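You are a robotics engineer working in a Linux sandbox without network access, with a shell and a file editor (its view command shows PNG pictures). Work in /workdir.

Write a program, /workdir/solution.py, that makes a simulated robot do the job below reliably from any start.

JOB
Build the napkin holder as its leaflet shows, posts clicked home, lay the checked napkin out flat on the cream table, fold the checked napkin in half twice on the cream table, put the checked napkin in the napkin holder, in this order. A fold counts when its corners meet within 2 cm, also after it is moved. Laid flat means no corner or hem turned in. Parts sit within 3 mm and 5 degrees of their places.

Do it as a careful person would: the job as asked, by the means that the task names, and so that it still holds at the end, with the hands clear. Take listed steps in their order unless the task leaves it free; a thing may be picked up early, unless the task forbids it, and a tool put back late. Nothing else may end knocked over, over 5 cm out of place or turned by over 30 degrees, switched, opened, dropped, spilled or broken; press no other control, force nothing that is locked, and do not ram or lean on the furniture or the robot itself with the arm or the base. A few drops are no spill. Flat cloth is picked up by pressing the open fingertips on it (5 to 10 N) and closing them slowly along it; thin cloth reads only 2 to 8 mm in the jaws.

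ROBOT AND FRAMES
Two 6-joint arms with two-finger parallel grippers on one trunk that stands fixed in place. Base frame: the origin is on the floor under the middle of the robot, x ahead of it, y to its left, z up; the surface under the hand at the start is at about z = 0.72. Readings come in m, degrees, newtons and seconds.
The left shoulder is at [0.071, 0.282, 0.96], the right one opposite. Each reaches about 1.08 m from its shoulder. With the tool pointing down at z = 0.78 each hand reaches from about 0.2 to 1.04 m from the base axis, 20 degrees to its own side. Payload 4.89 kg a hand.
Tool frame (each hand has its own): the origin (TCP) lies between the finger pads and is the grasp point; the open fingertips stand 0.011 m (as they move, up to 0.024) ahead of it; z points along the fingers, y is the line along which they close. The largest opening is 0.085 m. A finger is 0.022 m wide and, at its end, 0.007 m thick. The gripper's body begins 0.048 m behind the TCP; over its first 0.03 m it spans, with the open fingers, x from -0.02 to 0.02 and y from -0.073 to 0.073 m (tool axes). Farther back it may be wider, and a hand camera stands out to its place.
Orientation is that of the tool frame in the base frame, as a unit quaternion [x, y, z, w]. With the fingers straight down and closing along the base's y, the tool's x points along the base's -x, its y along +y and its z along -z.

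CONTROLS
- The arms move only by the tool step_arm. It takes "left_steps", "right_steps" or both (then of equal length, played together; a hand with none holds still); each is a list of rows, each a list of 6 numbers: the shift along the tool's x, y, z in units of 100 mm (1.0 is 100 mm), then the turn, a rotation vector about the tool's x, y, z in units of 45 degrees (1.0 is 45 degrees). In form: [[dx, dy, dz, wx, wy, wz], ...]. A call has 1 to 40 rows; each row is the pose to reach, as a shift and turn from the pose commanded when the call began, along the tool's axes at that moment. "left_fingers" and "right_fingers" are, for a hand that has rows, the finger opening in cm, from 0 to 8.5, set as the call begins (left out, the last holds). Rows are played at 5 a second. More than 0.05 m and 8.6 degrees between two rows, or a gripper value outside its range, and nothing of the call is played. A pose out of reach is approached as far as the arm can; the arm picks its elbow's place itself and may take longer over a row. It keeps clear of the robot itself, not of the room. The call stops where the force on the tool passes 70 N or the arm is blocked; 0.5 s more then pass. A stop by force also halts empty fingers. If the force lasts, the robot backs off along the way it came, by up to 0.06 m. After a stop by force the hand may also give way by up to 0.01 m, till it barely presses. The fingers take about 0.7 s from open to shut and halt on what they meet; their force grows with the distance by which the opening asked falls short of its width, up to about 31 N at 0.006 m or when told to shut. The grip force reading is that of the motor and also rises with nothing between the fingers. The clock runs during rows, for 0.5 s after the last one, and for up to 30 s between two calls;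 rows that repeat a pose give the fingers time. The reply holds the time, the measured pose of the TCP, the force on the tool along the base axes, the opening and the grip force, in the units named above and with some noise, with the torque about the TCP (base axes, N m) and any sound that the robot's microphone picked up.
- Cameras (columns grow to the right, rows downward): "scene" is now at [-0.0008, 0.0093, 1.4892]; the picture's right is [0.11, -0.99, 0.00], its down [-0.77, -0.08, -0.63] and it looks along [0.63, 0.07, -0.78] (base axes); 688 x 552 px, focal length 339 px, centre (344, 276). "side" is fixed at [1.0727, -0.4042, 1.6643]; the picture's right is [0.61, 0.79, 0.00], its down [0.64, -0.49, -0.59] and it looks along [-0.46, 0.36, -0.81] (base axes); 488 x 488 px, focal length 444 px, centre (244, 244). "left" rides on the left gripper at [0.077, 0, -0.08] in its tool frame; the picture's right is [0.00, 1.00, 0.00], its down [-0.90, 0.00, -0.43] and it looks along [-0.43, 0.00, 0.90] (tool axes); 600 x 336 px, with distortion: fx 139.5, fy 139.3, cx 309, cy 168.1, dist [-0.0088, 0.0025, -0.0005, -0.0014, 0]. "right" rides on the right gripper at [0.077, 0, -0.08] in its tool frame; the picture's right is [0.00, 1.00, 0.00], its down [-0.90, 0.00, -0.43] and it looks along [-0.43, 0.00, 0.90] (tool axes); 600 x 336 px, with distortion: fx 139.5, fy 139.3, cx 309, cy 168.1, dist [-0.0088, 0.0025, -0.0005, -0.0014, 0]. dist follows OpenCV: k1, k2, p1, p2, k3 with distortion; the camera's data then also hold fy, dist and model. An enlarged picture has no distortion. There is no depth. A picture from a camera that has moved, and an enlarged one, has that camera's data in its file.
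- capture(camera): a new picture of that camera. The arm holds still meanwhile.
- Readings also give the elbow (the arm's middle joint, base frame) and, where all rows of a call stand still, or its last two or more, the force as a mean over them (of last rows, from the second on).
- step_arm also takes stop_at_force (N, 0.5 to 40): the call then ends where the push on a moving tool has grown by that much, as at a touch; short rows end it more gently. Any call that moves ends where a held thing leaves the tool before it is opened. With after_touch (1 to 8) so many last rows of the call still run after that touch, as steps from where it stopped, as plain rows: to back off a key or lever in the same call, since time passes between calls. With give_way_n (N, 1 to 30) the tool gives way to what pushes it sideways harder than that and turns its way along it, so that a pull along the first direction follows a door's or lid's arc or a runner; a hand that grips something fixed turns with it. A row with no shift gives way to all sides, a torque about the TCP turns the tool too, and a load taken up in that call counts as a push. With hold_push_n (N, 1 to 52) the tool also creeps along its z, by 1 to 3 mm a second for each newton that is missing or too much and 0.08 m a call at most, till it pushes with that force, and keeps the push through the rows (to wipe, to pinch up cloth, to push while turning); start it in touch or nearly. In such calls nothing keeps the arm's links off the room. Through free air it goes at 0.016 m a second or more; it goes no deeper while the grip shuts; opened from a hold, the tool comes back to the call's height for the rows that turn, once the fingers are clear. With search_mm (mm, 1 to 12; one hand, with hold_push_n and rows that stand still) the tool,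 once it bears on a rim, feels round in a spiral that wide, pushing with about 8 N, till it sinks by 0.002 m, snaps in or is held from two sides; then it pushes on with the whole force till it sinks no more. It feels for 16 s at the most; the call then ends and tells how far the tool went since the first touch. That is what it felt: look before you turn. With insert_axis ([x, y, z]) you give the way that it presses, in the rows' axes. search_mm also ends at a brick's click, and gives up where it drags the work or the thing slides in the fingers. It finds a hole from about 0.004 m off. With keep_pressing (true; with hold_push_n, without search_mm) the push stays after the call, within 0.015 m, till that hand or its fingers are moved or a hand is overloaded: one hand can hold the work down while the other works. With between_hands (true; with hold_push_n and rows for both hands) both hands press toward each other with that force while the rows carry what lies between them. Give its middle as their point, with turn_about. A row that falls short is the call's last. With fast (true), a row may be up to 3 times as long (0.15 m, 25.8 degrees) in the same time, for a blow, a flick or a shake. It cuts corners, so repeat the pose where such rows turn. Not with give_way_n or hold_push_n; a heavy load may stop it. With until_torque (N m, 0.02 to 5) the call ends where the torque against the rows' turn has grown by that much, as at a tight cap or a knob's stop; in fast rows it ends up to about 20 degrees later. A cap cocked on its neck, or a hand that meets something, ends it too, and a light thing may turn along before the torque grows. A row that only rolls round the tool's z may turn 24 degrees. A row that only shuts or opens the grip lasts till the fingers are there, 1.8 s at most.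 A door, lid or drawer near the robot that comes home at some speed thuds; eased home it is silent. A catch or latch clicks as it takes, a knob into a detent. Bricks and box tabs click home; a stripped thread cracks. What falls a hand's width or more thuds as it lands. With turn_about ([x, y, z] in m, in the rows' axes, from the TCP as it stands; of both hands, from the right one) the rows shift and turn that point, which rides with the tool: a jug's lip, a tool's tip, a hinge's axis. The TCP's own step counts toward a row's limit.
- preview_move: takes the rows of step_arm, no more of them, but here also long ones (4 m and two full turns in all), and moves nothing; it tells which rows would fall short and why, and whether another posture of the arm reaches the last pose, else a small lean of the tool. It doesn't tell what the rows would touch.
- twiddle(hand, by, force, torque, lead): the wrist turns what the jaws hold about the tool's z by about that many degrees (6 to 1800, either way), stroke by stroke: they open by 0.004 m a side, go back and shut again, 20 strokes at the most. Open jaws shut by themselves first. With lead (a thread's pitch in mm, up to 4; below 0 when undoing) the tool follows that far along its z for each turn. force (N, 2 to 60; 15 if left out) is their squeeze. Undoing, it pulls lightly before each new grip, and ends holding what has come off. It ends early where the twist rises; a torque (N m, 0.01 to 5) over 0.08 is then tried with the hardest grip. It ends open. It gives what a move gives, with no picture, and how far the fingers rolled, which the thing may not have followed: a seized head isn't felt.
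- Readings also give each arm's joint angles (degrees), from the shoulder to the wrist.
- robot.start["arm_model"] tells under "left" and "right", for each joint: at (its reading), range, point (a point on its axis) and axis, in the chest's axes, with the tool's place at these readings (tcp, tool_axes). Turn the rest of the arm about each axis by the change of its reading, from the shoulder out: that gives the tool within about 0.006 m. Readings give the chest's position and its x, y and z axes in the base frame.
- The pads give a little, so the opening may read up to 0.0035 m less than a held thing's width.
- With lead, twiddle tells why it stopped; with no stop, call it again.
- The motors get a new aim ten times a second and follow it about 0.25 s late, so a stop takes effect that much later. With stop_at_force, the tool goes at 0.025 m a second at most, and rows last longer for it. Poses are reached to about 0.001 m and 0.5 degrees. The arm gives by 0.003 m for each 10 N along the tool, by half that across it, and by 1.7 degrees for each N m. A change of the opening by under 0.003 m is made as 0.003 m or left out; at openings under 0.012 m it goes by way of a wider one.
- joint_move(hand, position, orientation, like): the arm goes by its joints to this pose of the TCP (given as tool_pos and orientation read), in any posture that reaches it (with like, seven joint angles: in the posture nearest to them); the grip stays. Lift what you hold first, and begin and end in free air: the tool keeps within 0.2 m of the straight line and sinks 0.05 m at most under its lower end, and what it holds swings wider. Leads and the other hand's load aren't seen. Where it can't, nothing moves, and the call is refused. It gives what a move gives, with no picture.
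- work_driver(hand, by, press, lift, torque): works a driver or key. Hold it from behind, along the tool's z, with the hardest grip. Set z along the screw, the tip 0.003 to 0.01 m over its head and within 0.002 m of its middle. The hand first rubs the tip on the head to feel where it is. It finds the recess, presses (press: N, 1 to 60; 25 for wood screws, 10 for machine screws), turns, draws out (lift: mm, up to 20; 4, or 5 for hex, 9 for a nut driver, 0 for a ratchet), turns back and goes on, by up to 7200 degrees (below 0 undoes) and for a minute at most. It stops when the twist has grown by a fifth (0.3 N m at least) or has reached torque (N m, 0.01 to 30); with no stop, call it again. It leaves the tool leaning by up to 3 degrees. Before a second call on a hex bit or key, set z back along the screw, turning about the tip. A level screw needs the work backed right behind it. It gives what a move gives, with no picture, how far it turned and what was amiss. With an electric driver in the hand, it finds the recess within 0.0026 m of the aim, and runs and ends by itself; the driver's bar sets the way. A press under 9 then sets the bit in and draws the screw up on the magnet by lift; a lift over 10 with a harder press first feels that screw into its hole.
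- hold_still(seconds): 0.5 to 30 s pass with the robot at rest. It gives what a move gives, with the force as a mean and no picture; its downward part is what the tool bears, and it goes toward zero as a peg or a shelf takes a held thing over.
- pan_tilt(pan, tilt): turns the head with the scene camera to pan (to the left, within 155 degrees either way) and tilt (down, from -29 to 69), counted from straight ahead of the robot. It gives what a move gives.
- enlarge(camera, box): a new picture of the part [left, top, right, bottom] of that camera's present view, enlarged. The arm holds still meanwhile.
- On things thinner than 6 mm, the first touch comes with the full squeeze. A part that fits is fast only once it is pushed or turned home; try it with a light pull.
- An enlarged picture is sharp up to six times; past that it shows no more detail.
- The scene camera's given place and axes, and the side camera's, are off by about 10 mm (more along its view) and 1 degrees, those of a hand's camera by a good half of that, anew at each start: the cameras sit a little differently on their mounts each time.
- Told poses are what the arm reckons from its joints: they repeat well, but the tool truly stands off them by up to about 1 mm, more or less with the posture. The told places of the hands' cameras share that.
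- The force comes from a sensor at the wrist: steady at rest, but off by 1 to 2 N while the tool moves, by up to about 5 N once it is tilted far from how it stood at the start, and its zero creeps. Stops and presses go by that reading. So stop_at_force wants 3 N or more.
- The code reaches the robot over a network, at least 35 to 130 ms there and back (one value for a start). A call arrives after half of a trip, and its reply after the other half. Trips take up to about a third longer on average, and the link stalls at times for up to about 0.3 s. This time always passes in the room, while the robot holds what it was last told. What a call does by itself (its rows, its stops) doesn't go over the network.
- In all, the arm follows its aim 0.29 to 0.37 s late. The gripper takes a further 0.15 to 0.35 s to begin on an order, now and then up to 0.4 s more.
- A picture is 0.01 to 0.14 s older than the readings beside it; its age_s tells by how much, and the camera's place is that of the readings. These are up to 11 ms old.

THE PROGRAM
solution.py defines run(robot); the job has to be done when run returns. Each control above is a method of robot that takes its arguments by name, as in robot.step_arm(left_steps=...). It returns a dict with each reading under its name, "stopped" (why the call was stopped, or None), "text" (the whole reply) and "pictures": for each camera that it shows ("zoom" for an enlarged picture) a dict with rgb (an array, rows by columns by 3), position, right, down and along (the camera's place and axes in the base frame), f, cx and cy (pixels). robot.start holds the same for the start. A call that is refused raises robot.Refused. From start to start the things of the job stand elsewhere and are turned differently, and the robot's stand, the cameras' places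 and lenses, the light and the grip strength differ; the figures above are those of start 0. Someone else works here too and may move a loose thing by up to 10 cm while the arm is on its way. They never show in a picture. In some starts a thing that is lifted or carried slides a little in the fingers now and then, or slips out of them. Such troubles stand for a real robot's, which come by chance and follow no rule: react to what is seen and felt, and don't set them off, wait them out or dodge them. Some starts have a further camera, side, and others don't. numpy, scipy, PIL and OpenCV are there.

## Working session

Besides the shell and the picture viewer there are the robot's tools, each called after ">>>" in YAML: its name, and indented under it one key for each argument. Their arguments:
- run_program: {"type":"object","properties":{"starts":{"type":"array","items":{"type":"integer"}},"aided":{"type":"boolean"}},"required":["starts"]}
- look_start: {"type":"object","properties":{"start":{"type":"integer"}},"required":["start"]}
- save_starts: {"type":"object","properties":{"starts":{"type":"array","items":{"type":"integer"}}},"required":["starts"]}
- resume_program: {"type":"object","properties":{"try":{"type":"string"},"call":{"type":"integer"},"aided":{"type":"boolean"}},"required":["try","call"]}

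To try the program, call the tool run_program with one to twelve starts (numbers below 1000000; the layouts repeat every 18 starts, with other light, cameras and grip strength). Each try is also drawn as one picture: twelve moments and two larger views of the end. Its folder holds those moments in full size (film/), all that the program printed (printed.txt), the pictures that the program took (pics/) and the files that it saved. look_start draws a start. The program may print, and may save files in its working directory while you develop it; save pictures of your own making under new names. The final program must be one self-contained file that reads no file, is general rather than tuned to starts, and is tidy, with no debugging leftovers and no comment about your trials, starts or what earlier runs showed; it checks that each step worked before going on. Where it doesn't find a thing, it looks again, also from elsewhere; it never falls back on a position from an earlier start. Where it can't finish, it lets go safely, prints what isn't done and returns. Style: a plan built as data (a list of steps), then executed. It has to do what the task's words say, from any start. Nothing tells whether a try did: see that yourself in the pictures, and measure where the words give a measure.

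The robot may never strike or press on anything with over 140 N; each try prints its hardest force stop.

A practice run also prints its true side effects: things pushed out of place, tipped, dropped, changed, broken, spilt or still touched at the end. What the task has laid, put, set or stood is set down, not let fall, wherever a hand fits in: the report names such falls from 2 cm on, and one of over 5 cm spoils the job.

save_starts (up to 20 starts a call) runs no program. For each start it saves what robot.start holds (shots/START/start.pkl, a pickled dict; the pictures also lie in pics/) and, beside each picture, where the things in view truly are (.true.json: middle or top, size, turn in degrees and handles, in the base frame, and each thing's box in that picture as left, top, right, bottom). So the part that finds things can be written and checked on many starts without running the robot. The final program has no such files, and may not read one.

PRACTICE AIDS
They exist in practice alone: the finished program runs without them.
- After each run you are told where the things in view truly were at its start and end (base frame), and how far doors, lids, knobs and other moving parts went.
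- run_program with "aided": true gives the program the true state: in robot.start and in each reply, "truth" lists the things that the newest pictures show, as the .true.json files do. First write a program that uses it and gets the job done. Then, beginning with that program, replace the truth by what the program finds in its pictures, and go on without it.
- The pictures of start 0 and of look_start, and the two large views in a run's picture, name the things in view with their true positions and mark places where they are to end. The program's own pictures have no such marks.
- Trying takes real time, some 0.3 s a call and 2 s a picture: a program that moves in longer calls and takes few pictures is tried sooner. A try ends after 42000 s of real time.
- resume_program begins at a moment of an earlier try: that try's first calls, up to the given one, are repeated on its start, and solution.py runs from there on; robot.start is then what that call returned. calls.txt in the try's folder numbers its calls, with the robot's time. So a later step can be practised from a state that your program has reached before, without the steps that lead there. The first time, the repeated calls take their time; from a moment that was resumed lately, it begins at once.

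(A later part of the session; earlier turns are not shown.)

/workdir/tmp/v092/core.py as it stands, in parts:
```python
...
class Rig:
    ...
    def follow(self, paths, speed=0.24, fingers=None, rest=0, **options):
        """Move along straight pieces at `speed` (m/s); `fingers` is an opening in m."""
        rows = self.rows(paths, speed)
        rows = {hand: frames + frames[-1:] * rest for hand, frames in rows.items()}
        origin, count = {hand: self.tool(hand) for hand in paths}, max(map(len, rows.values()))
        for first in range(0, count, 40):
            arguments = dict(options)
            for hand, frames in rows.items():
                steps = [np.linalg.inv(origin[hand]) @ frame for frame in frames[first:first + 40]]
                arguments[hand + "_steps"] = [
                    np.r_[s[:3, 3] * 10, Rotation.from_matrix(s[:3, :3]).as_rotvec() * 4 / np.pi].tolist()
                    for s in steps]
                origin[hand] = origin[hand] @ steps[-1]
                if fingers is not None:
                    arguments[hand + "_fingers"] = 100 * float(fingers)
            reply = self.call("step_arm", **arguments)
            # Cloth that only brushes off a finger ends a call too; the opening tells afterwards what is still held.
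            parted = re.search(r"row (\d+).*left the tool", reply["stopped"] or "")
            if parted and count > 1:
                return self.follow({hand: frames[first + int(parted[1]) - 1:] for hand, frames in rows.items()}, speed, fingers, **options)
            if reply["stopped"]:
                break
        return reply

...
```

```bash
cd /workdir; grep -B7 -A4 "passed its limit" runs/0[5-9]*/log.txt | sed 's/^runs.//; s/log.txt.//; s/step_arm//; s/(the readings.*//' | cut -c1-290
```

```text
060_start81/   >> plan sq 1.18 0.89  apex right bite 0.05 spin 91 way -90 run 0.09 [0.4351 0.0703]
060_start81/#456 t=840.5 real=1890  {'left_steps': 8, 'left_fingers': 5.0} | l [0.2879, 0.3097, 0.8818] F[0.2, -0.4, -0.9] o=0.0503 g=0.1 
060_start81/#457 t=843.8 real=1892  {'right_steps': 13, 'right_fingers': 5.0} | r [0.2888, -0.1828, 0.8821] F[0.0, 0.4, -0.1] o=0.0499 g=0.2 
060_start81/#458 t=845.5 real=1894  {'left_steps': 5, 'right_steps': 5} | l [0.2888, 0.1899, 0.8404] F[-0.2, -0.1, -1.1] o=0.0503 g=0.1 | r [0.2888, -0.0633, 0.8423] F[-0.8, 0.3, -0.2] o=0.0499 g=0.1 
060_start81/#459 t=846.9 real=1895  {'left_steps': 4, 'right_steps': 4} | l [0.2891, 0.1897, 0.7665] F[0.7, -0.2, -0.6] o=0.0503 g=0.1 | r [0.2884, -0.0629, 0.7657] F[-0.6, 0.0, 0.3] o=0.0499 g=0.1 
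060_start81/#460 t=848.6 real=1899  {'stop_at_force': 6, 'left_steps': 5, 'right_steps': 5} | l [0.2891, 0.1903, 0.7425] F[0.4, -0.1, -0.8] o=0.0503 g=0.1 | r [0.2875, -0.0631, 0.7431] F[-0.3, 0.1, 0.4] o=0.0499 g=0.0 
060_start81/#461 t=850.1 real=1904  {'hold_push_n': 4.5, 'left_steps': 4, 'right_steps': 4} | l [0.289, 0.1903, 0.741] F[-0.6, 0.9, 5.6] o=0.0507 g=0.4 | r [0.2877, -0.0625, 0.7414] F[-0.9, -0.5, 5.5] o=0.0503 g=0.8 
060_start81/#462 t=851.6 real=1910  {'hold_push_n': 4.5, 'left_steps': 5, 'left_fingers': 0.8, 'right_steps': 5, 'right_fingers': 0.8} | l [0.2885, 0.1907, 0.7455] F[-1.8, 2.0, 0.7] o=0.0039 g=1.4 | r [0.288, -0.0617, 0.7451] F[-0.4, -0.4, 1.7] o=0.0059 g=0.0 stops so far: 1, the hardest a
060_start81/#463 t=852.5 real=1915  {'left_steps': 5, 'left_fingers': 0.0, 'right_steps': 5, 'right_fingers': 0.0} | l [0.2888, 0.1904, 0.7443] F[4.4, -2.3, 4.1] o=0.0023 g=26.9 | r [0.2879, -0.0617, 0.7454] F[-0.9, 0.5, 0.8] o=0.0023 g=26.7 stops so far: 2, the hardest at 147 N / stopped 
060_start81/   >> pinch [(0.0023, 26.9), (0.0023, 26.7)]
060_start81/#464 t=854.2 real=1925  {'hold_push_n': 6, 'right_steps': 5} | r [0.288, -0.0616, 0.745] F[-0.4, 0.5, 0.6] o=0.0023 g=26.7 stops so far: 2, the hardest at 147 N
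060_start81/#465 t=858.4 real=1947  {'hold_push_n': 6, 'right_steps': 9, 'right_fingers': 7.000000000000001} | r [0.2834, -0.0572, 0.7359] F[0.5, 0.3, 5.6] o=0.0714 g=2.0 stops so far: 2, the hardest at 147 N
060_start81/#466 t=860.0 real=1955  {'right_steps': 5} | r [0.2831, -0.0591, 0.8338] F[-0.4, 0.2, 0.1] o=0.071 g=0.1 stops so far: 2, the hardest at 147 N
--
063_start99/   >> cloth 103 #925 a=0.979 box=0.335x0.332 gap=0.012 open=0.95 top=0.73  d=[322, 316, 320, 332, 464, 449] z=[5, 1, 1, 1]
063_start99/   >> sweep [('l', [0.299, 0.133], 40, 0), ('r', [0.288, -0.105], -41, 0)]
063_start99/#926 t=2011.5 real=5100  {'left_steps': 8, 'left_fingers': 1.4000000000000001} | l [0.2977, 0.2521, 0.8827] F[-1.7, 1.5, 0.3] o=0.0137 g=0.0 
063_start99/#927 t=2014.8 real=5102  {'right_steps': 12, 'right_fingers': 1.4000000000000001} | r [0.2887, -0.225, 0.8839] F[-2.6, -1.4, -0.8] o=0.014 g=0.0 
063_start99/#928 t=2016.7 real=5104  {'left_steps': 5, 'right_steps': 5} | l [0.2998, 0.1335, 0.8442] F[-1.2, 2.0, 0.1] o=0.0137 g=0.1 | r [0.2882, -0.1049, 0.8441] F[-2.6, -0.4, -1.3] o=0.014 g=0.1 
063_start99/#929 t=2018.2 real=5105  {'left_steps': 4, 'right_steps': 4} | l [0.2991, 0.1331, 0.7689] F[-1.6, 2.1, 0.4] o=0.0137 g=0.2 | r [0.2878, -0.105, 0.769] F[-2.6, -1.1, -0.7] o=0.014 g=0.2 
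063_start99/#930 t=2019.8 real=5108  {'stop_at_force': 6, 'left_steps': 5, 'right_steps': 5} | l [0.298, 0.1339, 0.7461] F[-1.6, 1.9, 0.2] o=0.0137 g=0.1 | r [0.2879, -0.1046, 0.7467] F[-2.2, -0.5, -0.9] o=0.014 g=0.1 
063_start99/#931 t=2021.2 real=5115  {'hold_push_n': 6, 'left_steps': 4, 'right_steps': 4} | l [0.2977, 0.1338, 0.745] F[-1.2, 1.3, 1.1] o=0.0137 g=0.0 | r [0.2882, -0.1043, 0.7455] F[-2.3, -0.4, -0.2] o=0.014 g=0.0 stops so far: 1, the hardest at 89 N / stopped in row 4 (right hand): the 
063_start99/#932 t=2024.3 real=5126  {'hold_push_n': 6, 'left_steps': 12, 'left_fingers': 8.4, 'right_steps': 12, 'right_fingers': 8.4} | l [0.2761, 0.1596, 0.7309] F[-0.1, -2.0, 5.3] o=0.0852 g=1.8 | r [0.2669, -0.1293, 0.7316] F[-1.1, 3.3, 4.4] o=0.0848 g=3.5 stops so far: 1, the hardest
063_start99/#933 t=2025.6 real=5129  {'left_steps': 3, 'right_steps': 3} | l [0.2754, 0.1605, 0.7886] F[-1.5, 1.7, -0.3] o=0.0848 g=0.0 | r [0.2655, -0.1304, 0.7893] F[-2.8, -0.5, -1.9] o=0.0836 g=0.0 stops so far: 1, the hardest at 89 N
063_start99/#934 t=2027.5 real=5131  {'left_steps': 6, 'right_steps': 6} | l [0.2753, 0.1603, 0.9603] F[-1.7, 1.3, -0.3] o=0.0848 g=0.0 | r [0.266, -0.1304, 0.96] F[-2.6, -0.5, -1.3] o=0.0836 g=0.0 stops so far: 1, the hardest at 89 N
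063_start99/   >> sweep [('l', [0.541, 0.127], -54, 0)]
--
063_start99/#944 t=2048.0 real=5161 enlarge {'camera': 'left', 'box': [201, 0, 421, 186]} 
063_start99/   >> cloth 104 #944 a=1.000 box=0.334x0.334 gap=0.011 open=0.97 top=0.729  d=[319, 323, 331, 332, 465, 457] z=[4, 1, 1, 1]
063_start99/   >> sweep [('r', [0.281, -0.101], -44, 0)]
063_start99/#945 t=2052.7 real=5165  {'left_steps': 16} | l [0.3314, 0.7503, 1.0784] F[-1.4, 1.5, 0.0] o=0.084 g=0.0 stops so far: 1, the hardest at 89 N
063_start99/#946 t=2056.5 real=5168  {'right_steps': 15, 'right_fingers': 1.4000000000000001} | r [0.2791, -0.1003, 0.8457] F[-2.5, -1.4, -1.2] o=0.0137 g=0.1 stops so far: 1, the hardest at 89 N
063_start99/#947 t=2058.0 real=5169  {'right_steps': 4} | r [0.2813, -0.1007, 0.7695] F[-2.9, -0.5, -0.9] o=0.0137 g=0.1 stops so far: 1, the hardest at 89 N
063_start99/#948 t=2060.6 real=5175  {'stop_at_force': 6, 'right_steps': 5} | r [0.282, -0.1018, 0.7454] F[-2.2, -0.9, -1.0] o=0.0137 g=0.1 stops so far: 1, the hardest at 89 N
063_start99/#949 t=2062.5 real=5183  {'hold_push_n': 6, 'right_steps': 4} | r [0.2825, -0.1016, 0.7454] F[-2.2, -0.7, -0.9] o=0.0137 g=0.0 stops so far: 2, the hardest at 89 N / stopped in row 4 (right hand): the force on the tool passed its limit at 73 N 
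063_start99/#950 t=2065.7 real=5193  {'hold_push_n': 6, 'right_steps': 12, 'right_fingers': 8.4} | r [0.2596, -0.1258, 0.7314] F[-1.1, 1.2, 5.5] o=0.0852 g=3.2 stops so far: 2, the hardest at 89 N
063_start99/#951 t=2066.9 real=5196  {'right_steps': 3} | r [0.2586, -0.1265, 0.789] F[-2.1, -1.1, -1.6] o=0.084 g=0.0 stops so far: 2, the hardest at 89 N
063_start99/#952 t=2068.8 real=5197  {'right_steps': 6} | r [0.2577, -0.1271, 0.9593] F[-2.5, -0.7, -2.6] o=0.084 g=0.1 stops so far: 2, the hardest at 89 N
063_start99/#953 t=2072.5 real=5199  {'right_steps': 14} | r [0.3306, -0.7497, 1.0794] F[-2.4, -1.0, -1.0] o=0.084 g=0.1 stops so far: 2, the hardest at 89 N
--
064_start115/#662 t=1312.3 real=3190  {'right_steps': 3, 'right_fingers': 2.3} | r [0.4139, -0.4308, 0.7759] F[-1.3, 0.6, -1.4] o=0.0228 g=0.0 
064_start115/#663 t=1313.7 real=3191  {'right_steps': 3} | r [0.4146, -0.4338, 0.8365] F[-1.4, 0.4, -1.5] o=0.0228 g=0.1 
064_start115/#664 t=1315.5 real=3192  {'right_steps': 5, 'right_fingers': 8.5} | r [0.4627, -0.3069, 1.0184] F[-1.4, 0.3, -1.1] o=0.0853 g=0.0 
064_start115/#665 t=1315.5 real=3193 enlarge {'camera': 'right', 'box': [235, 47, 389, 192]} 
064_start115/   >> holder [1.2024 0.3441] -0.9 0.89
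064_start115/   >> pic 102 holder
064_start115/#666 t=1317.7 real=3195  {'right_steps': 6, 'right_fingers': 0.0} | r [0.3326, -0.4285, 0.8349] F[-0.9, 0.1, -0.4] o=0.0 g=33.2 
064_start115/#667 t=1320.6 real=3198  {'stop_at_force': 5, 'right_steps': 12} | r [0.3346, -0.4289, 0.8002] F[-0.7, -0.4, 0.6] o=0.0 g=31.4 stops so far: 1, the hardest at 70 N / stopped in row 11 (right hand): the force on the tool passed its limit at 70 N 
064_start115/   >> press 0.2
064_start115/#668 t=1321.8 real=3200  {'right_steps': 2} | r [0.334, -0.4288, 0.8398] F[-1.1, -0.3, -0.7] o=0.0 g=33.2 stops so far: 1, the hardest at 70 N
064_start115/#669 t=1323.6 real=3201  {'right_steps': 4, 'right_fingers': 0.0} | r [0.4835, -0.4309, 0.8354] F[-1.5, -0.1, -0.7] o=0.0 g=33.0 stops so far: 1, the hardest at 70 N
064_start115/#670 t=1326.6 real=3204  {'stop_at_force': 5, 'right_steps': 12} | r [0.4835, -0.4321, 0.8005] F[-0.4, -0.2, 0.4] o=0.0 g=31.1 stops so far: 1, the hardest at 70 N / stopped in row 12 (right hand): the force on the tool changed by as much as was asked; the commanded pose now l
```

```bash
cd /workdir; ls; wc -l src/*.py solution.py; diff -rq src tmp/v092 | head
```

```text
cl.py
ds.py
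edit.py
last.sh
lg.py
lib.py
mk.py
mkdev.sh
mock.py
mont.py
pics
rs.py
runs
shots
show.sh
solution.py
src
st.py
start0
strip.py
t1.py
t2.py
t3.py
t4.py
t5.py
t6.py
t7.py
t8.py
t9.py
tl.py
tmp
   299 src/bench.py
   516 src/build.py
    74 src/cl0.py
    52 src/cl1.py
   542 src/cloth.py
   246 src/core.py
    50 src/d1.py
   179 src/dev.py
    82 src/dev0.py
     4 src/dev2.py
    21 src/e1.py
    24 src/e10.py
    18 src/e11.py
    19 src/e12.py
    40 src/e13.py
    37 src/e14.py
    27 src/e15.py
    42 src/e16.py
    38 src/e17.py
    42 src/e18.py
    31 src/e19.py
    16 src/e2.py
    48 src/e20.py
    16 src/e21.py
    79 src/e22.py
     5 src/e23.py
    59 src/e24.py
    98 src/e25.py
   102 src/e26.py
    12 src/e27.py
    80 src/e28.py
     8 src/e29.py
    26 src/e3.py
    17 src/e4.py
    19 src/e5.py
    14 src/e6.py
    36 src/e7.py
    35 src/e8.py
    17 src/e9.py
    83 src/eye.py
    92 src/face.py
   163 src/find.py
   156 src/fit.py
   385 src/flat.py
   408 src/fold.py
   345 src/hands.py
    14 src/m1.py
    14 src/m2.py
    67 src/main.py
   154 src/outline.py
    75 src/page.py
    86 src/room.py
    47 src/rs.py
    20 src/x1.py
    11 src/x2.py
    65 src/x3.py
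    12 src/x4.py
  2854 solution.py
  8121 total
Only in src: cl0.py
Only in src: cl1.py
Only in src: cloth.py
Only in src: d1.py
Only in src: dev0.py
Only in src: e1.py
Only in src: e10.py
Only in src: e11.py
Only in src: e12.py
Only in src: e13.py
```

```bash
cd /workdir; cat src/hands.py; cat src/main.py
```

```text
# ---------------------------------------------------------------- hands on cloth

LIGHT, PUSH, FIRM, STILL = 1.7, 6, 14, np.zeros(3)
NARROW, IRON, WIDE, TWO_LAYERS = 0.014, 0.07, 0.084, 0.00225
# Two fingertips, `bite` apart along `across`, press on the cloth about `point` and go to the opening `end` while the hand
# moves by `drag`. A `single` hold is to take only the uppermost of several layers. With `lean`, the hand has to lean that way.
Hold = collections.namedtuple("Hold", "point across drag bite end single lean", defaults=(0.008, False, STILL))


def look_down(bench, middle, distance, half=None):
    """A picture from as straight above the place as either hand's camera can get."""
    options, blocks = [], bench.blocks()
    for hand, yaw, lean in itertools.product(HANDS, (0, 90, -90, 170, -170), range(0, 60, 10)):
        root = bench.rig.arms[hand].root
        axes = turn(direction(heading(middle - root) - 90), lean) @ facing(yaw)
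        tool = bench.eyes[hand].aim(middle, distance, axes, 0.07)
        if bench.room(hand, tool, 0.085, blocks) > 0.02:
            options.append((lean + abs(yaw) / 40 + 3 * norm(middle - root), hand, tool))
    if not options:
        raise Trouble("no camera gets over that place")
    _, hand, tool = min(options, key=lambda option: option[0])
    bench.take_over(hand)
    bench.travel(hand, tool, fingers=0.085)
    return bench.eyes[hand].look(None if half is None else area(middle, half, 0))


def on_holder(bench, points, margin=0.0):
    return np.abs(apply(np.linalg.inv(bench.holder), points)[..., :2]).max(-1) < SLAB.half[0] + margin


def ground(bench, point):
    """The point on what bears the cloth there: the holder's plate or the table."""
    return at_height(point, PLATE_TOP if on_holder(bench, point) else TABLE)


def see_napkin(bench):
    """The napkin's outline; where it is not all in view, the camera follows it or searches."""
    places = [bench.spot + LEFT * y for y in (0, 0.3, -0.3, -0.6)]
    middle = places[1] if bench.napkin is None else bench.napkin
    distance, half = (0.42, 0.15) if len(bench.hems) == 2 else (0.46, 0.255)

    def allowed(points):
        hidden = (points[..., 0] > bench.back + 0.01) & (points[..., 1] < bench.back_end - 0.03)
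        return (inside(bench.table, points) > -0.02) & ~hidden

    for _ in range(7):
        view = look_down(bench, middle, distance, half)
        napkin, whole = trace(view, ground(bench, middle), allowed)
        dbg_cloth(bench, view, napkin, whole)
        if whole and norm(napkin.middle - middle) < 0.12:
            bench.napkin = at_height(napkin.middle, TABLE)
            return napkin
        if napkin is None and not places:
            break
        middle = places.pop(0) if napkin is None else at_height(napkin.middle, TABLE)
        distance = min(distance + 0.04, 0.56)
        half = 0.55 * distance
    raise Trouble("the napkin does not show")


def last_seen(bench):
    napkin, bench.seen = bench.seen or see_napkin(bench), None
    return napkin


def leaning(way, degrees):
    """The turn that swings the fingertips back against that way."""
    return turn(direction(heading(way) + 90), degrees)


def fingertips(bench, hand):
    return apply(bench.rig.tool(hand), UP * tip_reach(bench.rig.opening(hand)))


def present(bench, hands):
    return {hand: bench.rig.tool(hand) for hand in hands}


def raised(tools, height, aside=STILL):
    return {hand: shifted(tool, UP * height + aside) for hand, tool in tools.items()}


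def dragged(tools, holds):
    return {hand: shifted(tool, holds[hand].drag) for hand, tool in tools.items()}


def reaching(bench, hand, point, axes, most=60):
    """Like touching, with the tool swung out of these axes as little as the arm needs, by `most` degrees at most."""
    arm, tools = bench.rig.arms[hand], []
    pivot = direction(heading(point - arm.root) - 90)
    for swing in (swing for swing in (0, 10, -10, 20, -20, 30, 40, 50, 60) if swing <= most):
        tools.append(touching(point, turn(pivot, swing) @ axes))
        if arm.margin(tools[-1]) > 10:
            return tools[-1]
    return max(tools, key=arm.margin)


def contacts(bench, hand, hold):
    """The poses, cheapest first with their cost, that put both fingertips down for that hold."""
    found, arm, blocks = [], bench.rig.arms[hand], bench.blocks()[1:]
    for side, tilt in itertools.product((90, -90), (0, 8, -8, 15, -15, 28, -28, 40, -40)):
        axes = facing(heading(hold.across) + side, tilt)
        if -axes[:, 2] @ hold.lean < 0.1 * norm(hold.lean):
            continue
        tool = touching(ground(bench, hold.point - axes[:, 0] * 0.011 * np.sign(tilt)), axes, hold.bite)
        room = min(bench.room(hand, shifted(tool, shift + UP * 0.005), max(hold.bite, 0.06), blocks)
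                   for shift in (STILL, UP * 0.1, hold.drag * 1.3, hold.drag + UP * 0.1)[:4 if hold.drag.any() else 2])
        if room > 0.002:
            found.append((abs(tilt) / 20 + (arm.yaw(tool) / 250) ** 2 + max(0, 12 - arm.margin(tool)) / 8 + 20 * max(0, 0.02 - room), tool))
    return sorted(found, key=lambda contact: contact[0])


def takes(bench, holds, gap=0.012):
    """The cheapest ways, as (cost, tools), in which one hand or both can take their holds and stay that far apart."""
    found = {}
    choices = itertools.product(*(contacts(bench, hand, hold)[:14] for hand, hold in holds.items()))
    for cost, choice in sorted(((sum(cost for cost, _ in choice), choice) for choice in choices), key=lambda item: item[0]):
        tools = {hand: tool for hand, (_, tool) in zip(holds, choice)}
        sides = tuple(tool[:3, 1] @ holds[hand].across > 0 for hand, tool in tools.items())
        if sides not in found and (len(tools) == 1 or min(apart(bench, tools), apart(bench, dragged(tools, holds))) > gap):
            found[sides] = cost, tools
    return list(found.values())


def either_hand(first, second):
    """The ways to share two holds between the hands without crossing the arms much."""
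    return [dict(zip(HANDS, pair)) for pair in ((first, second), (second, first)) if unit(pair[0].point - pair[1].point)[1] > -0.28]


def two_handed(bench, holds, gaps=(0.012,)):
    """The ways for both hands to take the two holds with those gaps between them, as (cost, holds, tools)."""
    return list({cost: (cost, pair, tools) for pair in either_hand(*holds) for gap in gaps
                 for cost, tools in takes(bench, pair, gap)}.values())


def shared_out(bench, holds):
    """Deals the holds out in turns, as (holds, tools): to both hands at once where they stay well apart and do not pull
    against each other."""
    while holds:
        first, holds = holds[0], holds[1:]
        shares = [{hand: first} for hand in HANDS] + [pair for hold in holds if unit(first.drag) @ unit(hold.drag) > -0.5
                                                      for pair in either_hand(first, hold)]
        turns = [(cost + (len(share) == 1) * (0.8 + 0.5 * all(tool[2, 3] > TABLE + 0.2 for tool in present(bench, share).values())),
                  share, tools) for share in shares for cost, tools in takes(bench, share, 0.05)[:1]]
        if turns:
            _, share, tools = min(turns, key=lambda option: option[0])
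            holds = [hold for hold in holds if not any(hold is taken for taken in share.values())]
            yield share, tools


def passes(bench, start, stops, blocks):
    """Can the hands go on from the start through the stops, each a pose by hand, without winding a wrist round?"""
    arms, legs = bench.rig.arms, []
    for stop in stops:
        for hand, tool in stop.items():
            if arms[hand].margin(tool) < 6 or abs(arms[hand].yaw(tool) - arms[hand].yaw(start[hand])) > 100 \
                    or norm((tool[:3, 3] - arms[hand].root)[:2]) < 0.235:
                return False
            if bench.room(hand, tool, 0.02, blocks[1:] if apply(tool, UP * TIP)[2] < TABLE + 0.02 else blocks) < 0.001:
                return False
            legs.append((hand, start[hand], tool))
        if len(stop) == 2 and apart(bench, stop) < 0.004:
            return False
        start = stop
    return all(bench.room(hand, arms[hand].line(begin, end)[0](0.5), 0.02, blocks[1:]) > 0 for hand, begin, end in legs)


def held_line(tools):
    """The middle, on the table, between the shut fingertips, and the way from there to those of the first hand."""
    tips = [at_height(apply(tool, UP * TIP), TABLE) for tool in tools.values()]
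    return (tips[0] + tips[-1]) / 2, (tips[0] - tips[-1]) / 2


def swung(bench, tools, place, spin, way=AHEAD, lean=0.0, spread=0.0, slack=20):
    """The hands moved as one to that place: turned about the vertical by `spin`, leaned, and each by `spread` farther
    from the other. Where an arm needs it, its hand swings out of that lean by up to `slack`."""
    half = held_line(tools)[1]
    half = turn(UP, spin) @ (half + unit(half) * spread)
    return {hand: reaching(bench, hand, place + half * SIDES[hand], leaning(way, lean) @ turn(UP, spin) @ tool[:3, :3], slack)
            for hand, tool in tools.items()}


def move_hands(bench, stops, speed, **options):
    """Move through the stops, each a tool pose by hand."""
    return bench.rig.follow({hand: [stop[hand] for stop in stops] for hand in stops[0]}, speed=speed, **options)


def glide(bench, stops, speed, **options):
    """Move through the stops and make sure that the hands arrive."""
    reply = move_hands(bench, stops, speed, **options)
    if reply["stopped"] or any(norm(bench.rig.place(hand) - tool[:3, 3]) > 0.01 for hand, tool in stops[-1].items()):
        raise Trouble(f"the hands did not get there: {reply['stopped']}")


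def hover(bench, tools, holds):
    """Bring one hand or both to 0.1 m over these poses; two hands come in together, each from its own side."""
    rig, blocks, above = bench.rig, bench.blocks(), raised(tools, 0.1)
    if len(tools) == 1:
        hand, = tools
        bench.take_over(hand)
        return bench.travel(hand, above[hand], fingers=holds[hand].bite)
    for hand in sorted(HANDS, key=lambda hand: SIDES[hand] * rig.place(hand)[1]):
        aside = (shifted(above[hand], (LEFT * SIDES[hand] + UP / 3) * y) for y in (0.12, 0.08, 0.04))
        bench.travel(hand, next((tool for tool in aside if bench.room(hand, tool, 0.06, blocks) > 0.005), above[hand]),
                     fingers=holds[hand].bite)
    glide(bench, [above], 0.15)


def check_unmoved(bench, hand, napkin):
    """Make sure, from close by, that the napkin still lies as it was seen."""
    view, rim = bench.eyes[hand].look(napkin.rim), napkin.rim[::5]
    rim = rim[np.linalg.norm(rim - fingertips(bench, hand), axis=1) < 0.22]
    inward = np.array([unit(napkin.middle - point) for point in rim])
    within, beyond = blueness(view, rim + inward * 0.018), blueness(view, rim - inward * 0.022)
    wrong = np.sum(within < 0.1) + np.sum(beyond > 0.35)
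    note('unmoved', wrong, np.isfinite(within).sum())
    if wrong > 0.25 * np.isfinite(within).sum() + 2:
        raise Trouble("the napkin is no longer where it was")


def press_on(bench, tools, push, slant=STILL):
    """Lower the fingertips to these poses, moving by `slant` as they come down, till they press on the cloth."""
    glide(bench, [raised(tools, 0.025, -slant)], 0.12)
    move_hands(bench, [raised(tools, 0.002)], 0.025, stop_at_force=6)
    bench.rig.stay(list(tools), 4, hold_push_n=push)


def holding(bench, hand):
    return 0.0002 < bench.rig.opening(hand) < 0.018


def shut(bench, hands):
    """Shut the fingers, anew if they stay slack; tells whether all hold cloth."""
    rig, weak, bench.pinches = bench.rig, list(hands), sorted({*bench.pinches, *hands})
    for openings in ((0,), (0,), (0.006, 0)):
        for opening in openings if weak else ():
            rig.stay(weak, 4, fingers=opening)
        weak = [hand for hand in hands if rig.state[hand + "_gripper_force"] < 14]
        note('weak', [(rig.opening(hand), rig.state[hand + '_gripper_force']) for hand in weak]) if weak else 0
    note('pinch', [(rig.opening(hand), rig.state[hand + '_gripper_force']) for hand in hands])
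    return all(holding(bench, hand) for hand in hands)


def pinch(bench, holds, push):
    """Gather the cloth under the pressing fingertips into a pleat, take the weight off them and shut them; tells whether all
    have caught it."""
    rig = bench.rig
    longest, bench.pinches = max(norm(hold.drag) for hold in holds.values()), sorted({*bench.pinches, *holds})
    if move_hands(bench, [dragged(present(bench, holds), holds)], max(longest / 4, 0.001),
                  rest=1 if longest else 4, fingers=min(hold.end for hold in holds.values()), hold_push_n=push)["stopped"]:
        raise Trouble("the fingers met something hard while they shut")
    rig.follow({hand: [shifted(rig.tool(hand), UP * (0.00065 * max(rig.force(hand)[2] - 1.5, push - 2) + 0.005 * hold.single))]
                for hand, hold in holds.items()})
    return shut(bench, holds)


def ironing(tool, middle):
    """How a hand moves while it opens, so that the finger nearer to the napkin's middle stays where it is."""
    across = unit(at_height(tool[:3, 1], 0))
    return across * np.clip(2 * across @ unit(apply(tool, UP * TIP) - middle), -1, 1) * (IRON / 2 + 0.002)


def withdrawn(tools):
    return {hand: shifted(tool, UP * 0.05 - tool[:3, 2] * 0.03) for hand, tool in tools.items()}


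def iron_out(bench, hands, middle):
    """Open these pinches on the table, so that the fingers smooth the gathered cloth away from its middle where there is room."""
    blocks, ends = bench.blocks()[1:], {}
    bench.rig.stay(hands, 5, hold_push_n=PUSH)
    for hand, tool in present(bench, hands).items():
        end = shifted(tool, ironing(tool, middle))
        ends[hand] = end if bench.room(hand, end, IRON, blocks) > 0 else tool
    longest = max(norm(end[:3, 3] - bench.rig.place(hand)) for hand, end in ends.items())
    move_hands(bench, [ends], max(0.005, longest / 2), rest=2, fingers=IRON, hold_push_n=PUSH)
    bench.pinches = [hand for hand in bench.pinches if hand not in hands]
    move_hands(bench, [raised(present(bench, hands), 0.015), withdrawn(present(bench, hands))], 0.12)


def release(bench, opening):
    bench.rig.stay(bench.pinches, 4, fingers=opening)
    bench.pinches = []


def carry(bench, stops, speed, **options):
    """Move the cloth through the stops."""
    glide(bench, stops, speed, **options)
    if not all(holding(bench, hand) for hand in stops[0]):
        raise Trouble("the cloth has slipped from the fingers")


def draw_taut(bench, most):
    """Move the hands apart, each by `most` at most, till the cloth pulls; tells how far each is to stay out."""
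    before = held_line(present(bench, HANDS))[1]
    bench.rig.follow({hand: [shifted(bench.rig.tool(hand), unit(before) * side * most)] for hand, side in SIDES.items()},
                     speed=0.025, stop_at_force=3)
    after = held_line(present(bench, HANDS))[1]
    note('span', round(2 * norm(before), 3), round(2 * norm(after), 3))
    return max(0.0, norm(after) - norm(before) - 0.003)


def lift_off(bench, hands):
    """Raise the hands well clear, so that no cloth stays caught on a finger; arms that lie close together draw apart."""
    rig, blocks, ends = bench.rig, bench.blocks(), {}
    close = apart(bench, present(bench, HANDS)) < 0.08
    for hand in HANDS if close else hands:
        home, rise = unit(at_height(rig.arms[hand].root - rig.place(hand), 0)), max(0, TABLE + 0.24 - rig.place(hand)[2])
        options = [shifted(rig.tool(hand), UP * rise + home * back + LEFT * SIDES[hand] * 0.08 * close)
                   for back in (0.06 * close, 0.1, 0.18, 0, -0.05)]
        ends[hand] = max(options, key=lambda tool: min(bench.room(hand, tool, WIDE, blocks), 0.01))
    move_hands(bench, [ends], 0.15)


def draw_back(bench, hands):
    for hand in hands:
        if bench.rig.place(hand)[2] < TABLE + 0.1:
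            move_hands(bench, [withdrawn(present(bench, [hand]))], 0.1)
    if hands:
        lift_off(bench, hands)
    for hand in hands:
        bench.park(hand)


def lay_down(bench, hands):
    """Let the cloth that hangs from these hands sink onto the free spot."""
    tools = present(bench, hands)
    middle, half = held_line(tools)
    height = max(0.25, max(fingertips(bench, hand)[2] for hand in hands) - TABLE)
    bench.napkin, bench.trail = bench.spot, None
    for place in (middle + UP * height, bench.spot + UP * height, bench.spot + UP * 0.03):
        move_hands(bench, [{hand: reaching(bench, hand, place + half * SIDES[hand], facing(bench.rig.arms[hand].yaw(tool)))
                            for hand, tool in tools.items()}], 0.15)


def free_hands(bench):
    """Lay down whatever cloth the hands still hold, let go and draw the hands back."""
    laden = [hand for hand in bench.pinches if holding(bench, hand)]
    if any(fingertips(bench, hand)[2] > TABLE + 0.06 for hand in laden):
        draw_back(bench, [hand for hand in HANDS if hand not in laden])
        lay_down(bench, laden)
    if bench.pinches:
        release(bench, 0.035)
    draw_back(bench, HANDS)


# ---------------------------------------------------------------- the plan

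Step = collections.namedtuple("Step", "name action arguments recovery attempts")


def recover_napkin(bench):
    bench.seen = bench.onward = None
    free_hands(bench)


FRESH_START = Step("slide the holder aside", clear_spot, (), recover_napkin, 4)
PLAN = [
    Step("find the base and its parts", get_bearings, (), None, 3),
    Step("click the far left post home", fit_part, (("post", 0),), sort_out_parts, 6),
    Step("click the far right post home", fit_part, (("post", 3),), sort_out_parts, 6),
    Step("click the near left post home", fit_part, (("post", 1),), sort_out_parts, 6),
    Step("click the near right post home", fit_part, (("post", 2),), sort_out_parts, 6),
    Step("slide the left slat in", fit_part, (LEFT_SLAT,), sort_out_parts, 6),
    Step("slide the right slat in", fit_part, (RIGHT_SLAT,), sort_out_parts, 6),
    Step("slide the near slat in", fit_part, (NEAR_SLAT,), sort_out_parts, 6),
    Step("slide the far slat in", fit_part, (FAR_SLAT,), sort_out_parts, 6),
    Step("find room for the napkin", choose_spot, (), None, 3),
    FRESH_START,
    Step("lay the napkin out flat", lay_flat, (), recover_napkin, 3),
    Step("fold the napkin in half", fold_once, (), recover_napkin, 10),
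    Step("bring the holder near", fetch_holder, (), recover_napkin, 10),
    Step("fold the napkin in half again", fold_again, (), recover_napkin, 10),
    Step("check that its corners meet", check_fold, (), recover_napkin, 10),
    Step("put the napkin in the holder", put_away, (), recover_napkin, 10),
    Step("check that its corners still meet", check_stowed, (), recover_napkin, 10),
    Step("take the hands away", draw_back, (HANDS,), None, 2),
]


def work_through(bench, mishaps):
    """Carry the plan out, with new attempts where a step fails; tells the steps that are not done."""
    failures, index, recovery = collections.Counter(), 0, None
    while index < len(PLAN):
        step = PLAN[index]
        try:
            if recovery is not None:
                recovery(bench)
            note('STEP', step.name, round(time.time() - T0))
            step.action(bench, *step.arguments)
            bench.report(step.name, "done")
            index, recovery = index + 1, None
        except mishaps as trouble:
            bench.report(step.name, trouble)
            note('TROUBLE', trouble, '' if isinstance(trouble, Trouble) else traceback.format_exc())
            failures[step.name] += 1
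            index, recovery = PLAN.index(FRESH_START) if isinstance(trouble, Spoilt) else index, step.recovery
            if failures[step.name] >= step.attempts or bench.time_left() < 1500:
                break
    return PLAN[index:]


def run(robot):
    bench, mishaps = Bench(robot), (Trouble, robot.Refused, ValueError, LookupError)
    undone = work_through(bench, mishaps)
    for let_go_of in (put_back, free_hands) if undone else ():
        try:
            let_go_of(bench)
        except mishaps as trouble:
            bench.report("letting go", trouble)
    print("Not done: " + "; ".join(step.name for step in undone) if undone else "Done.")
```

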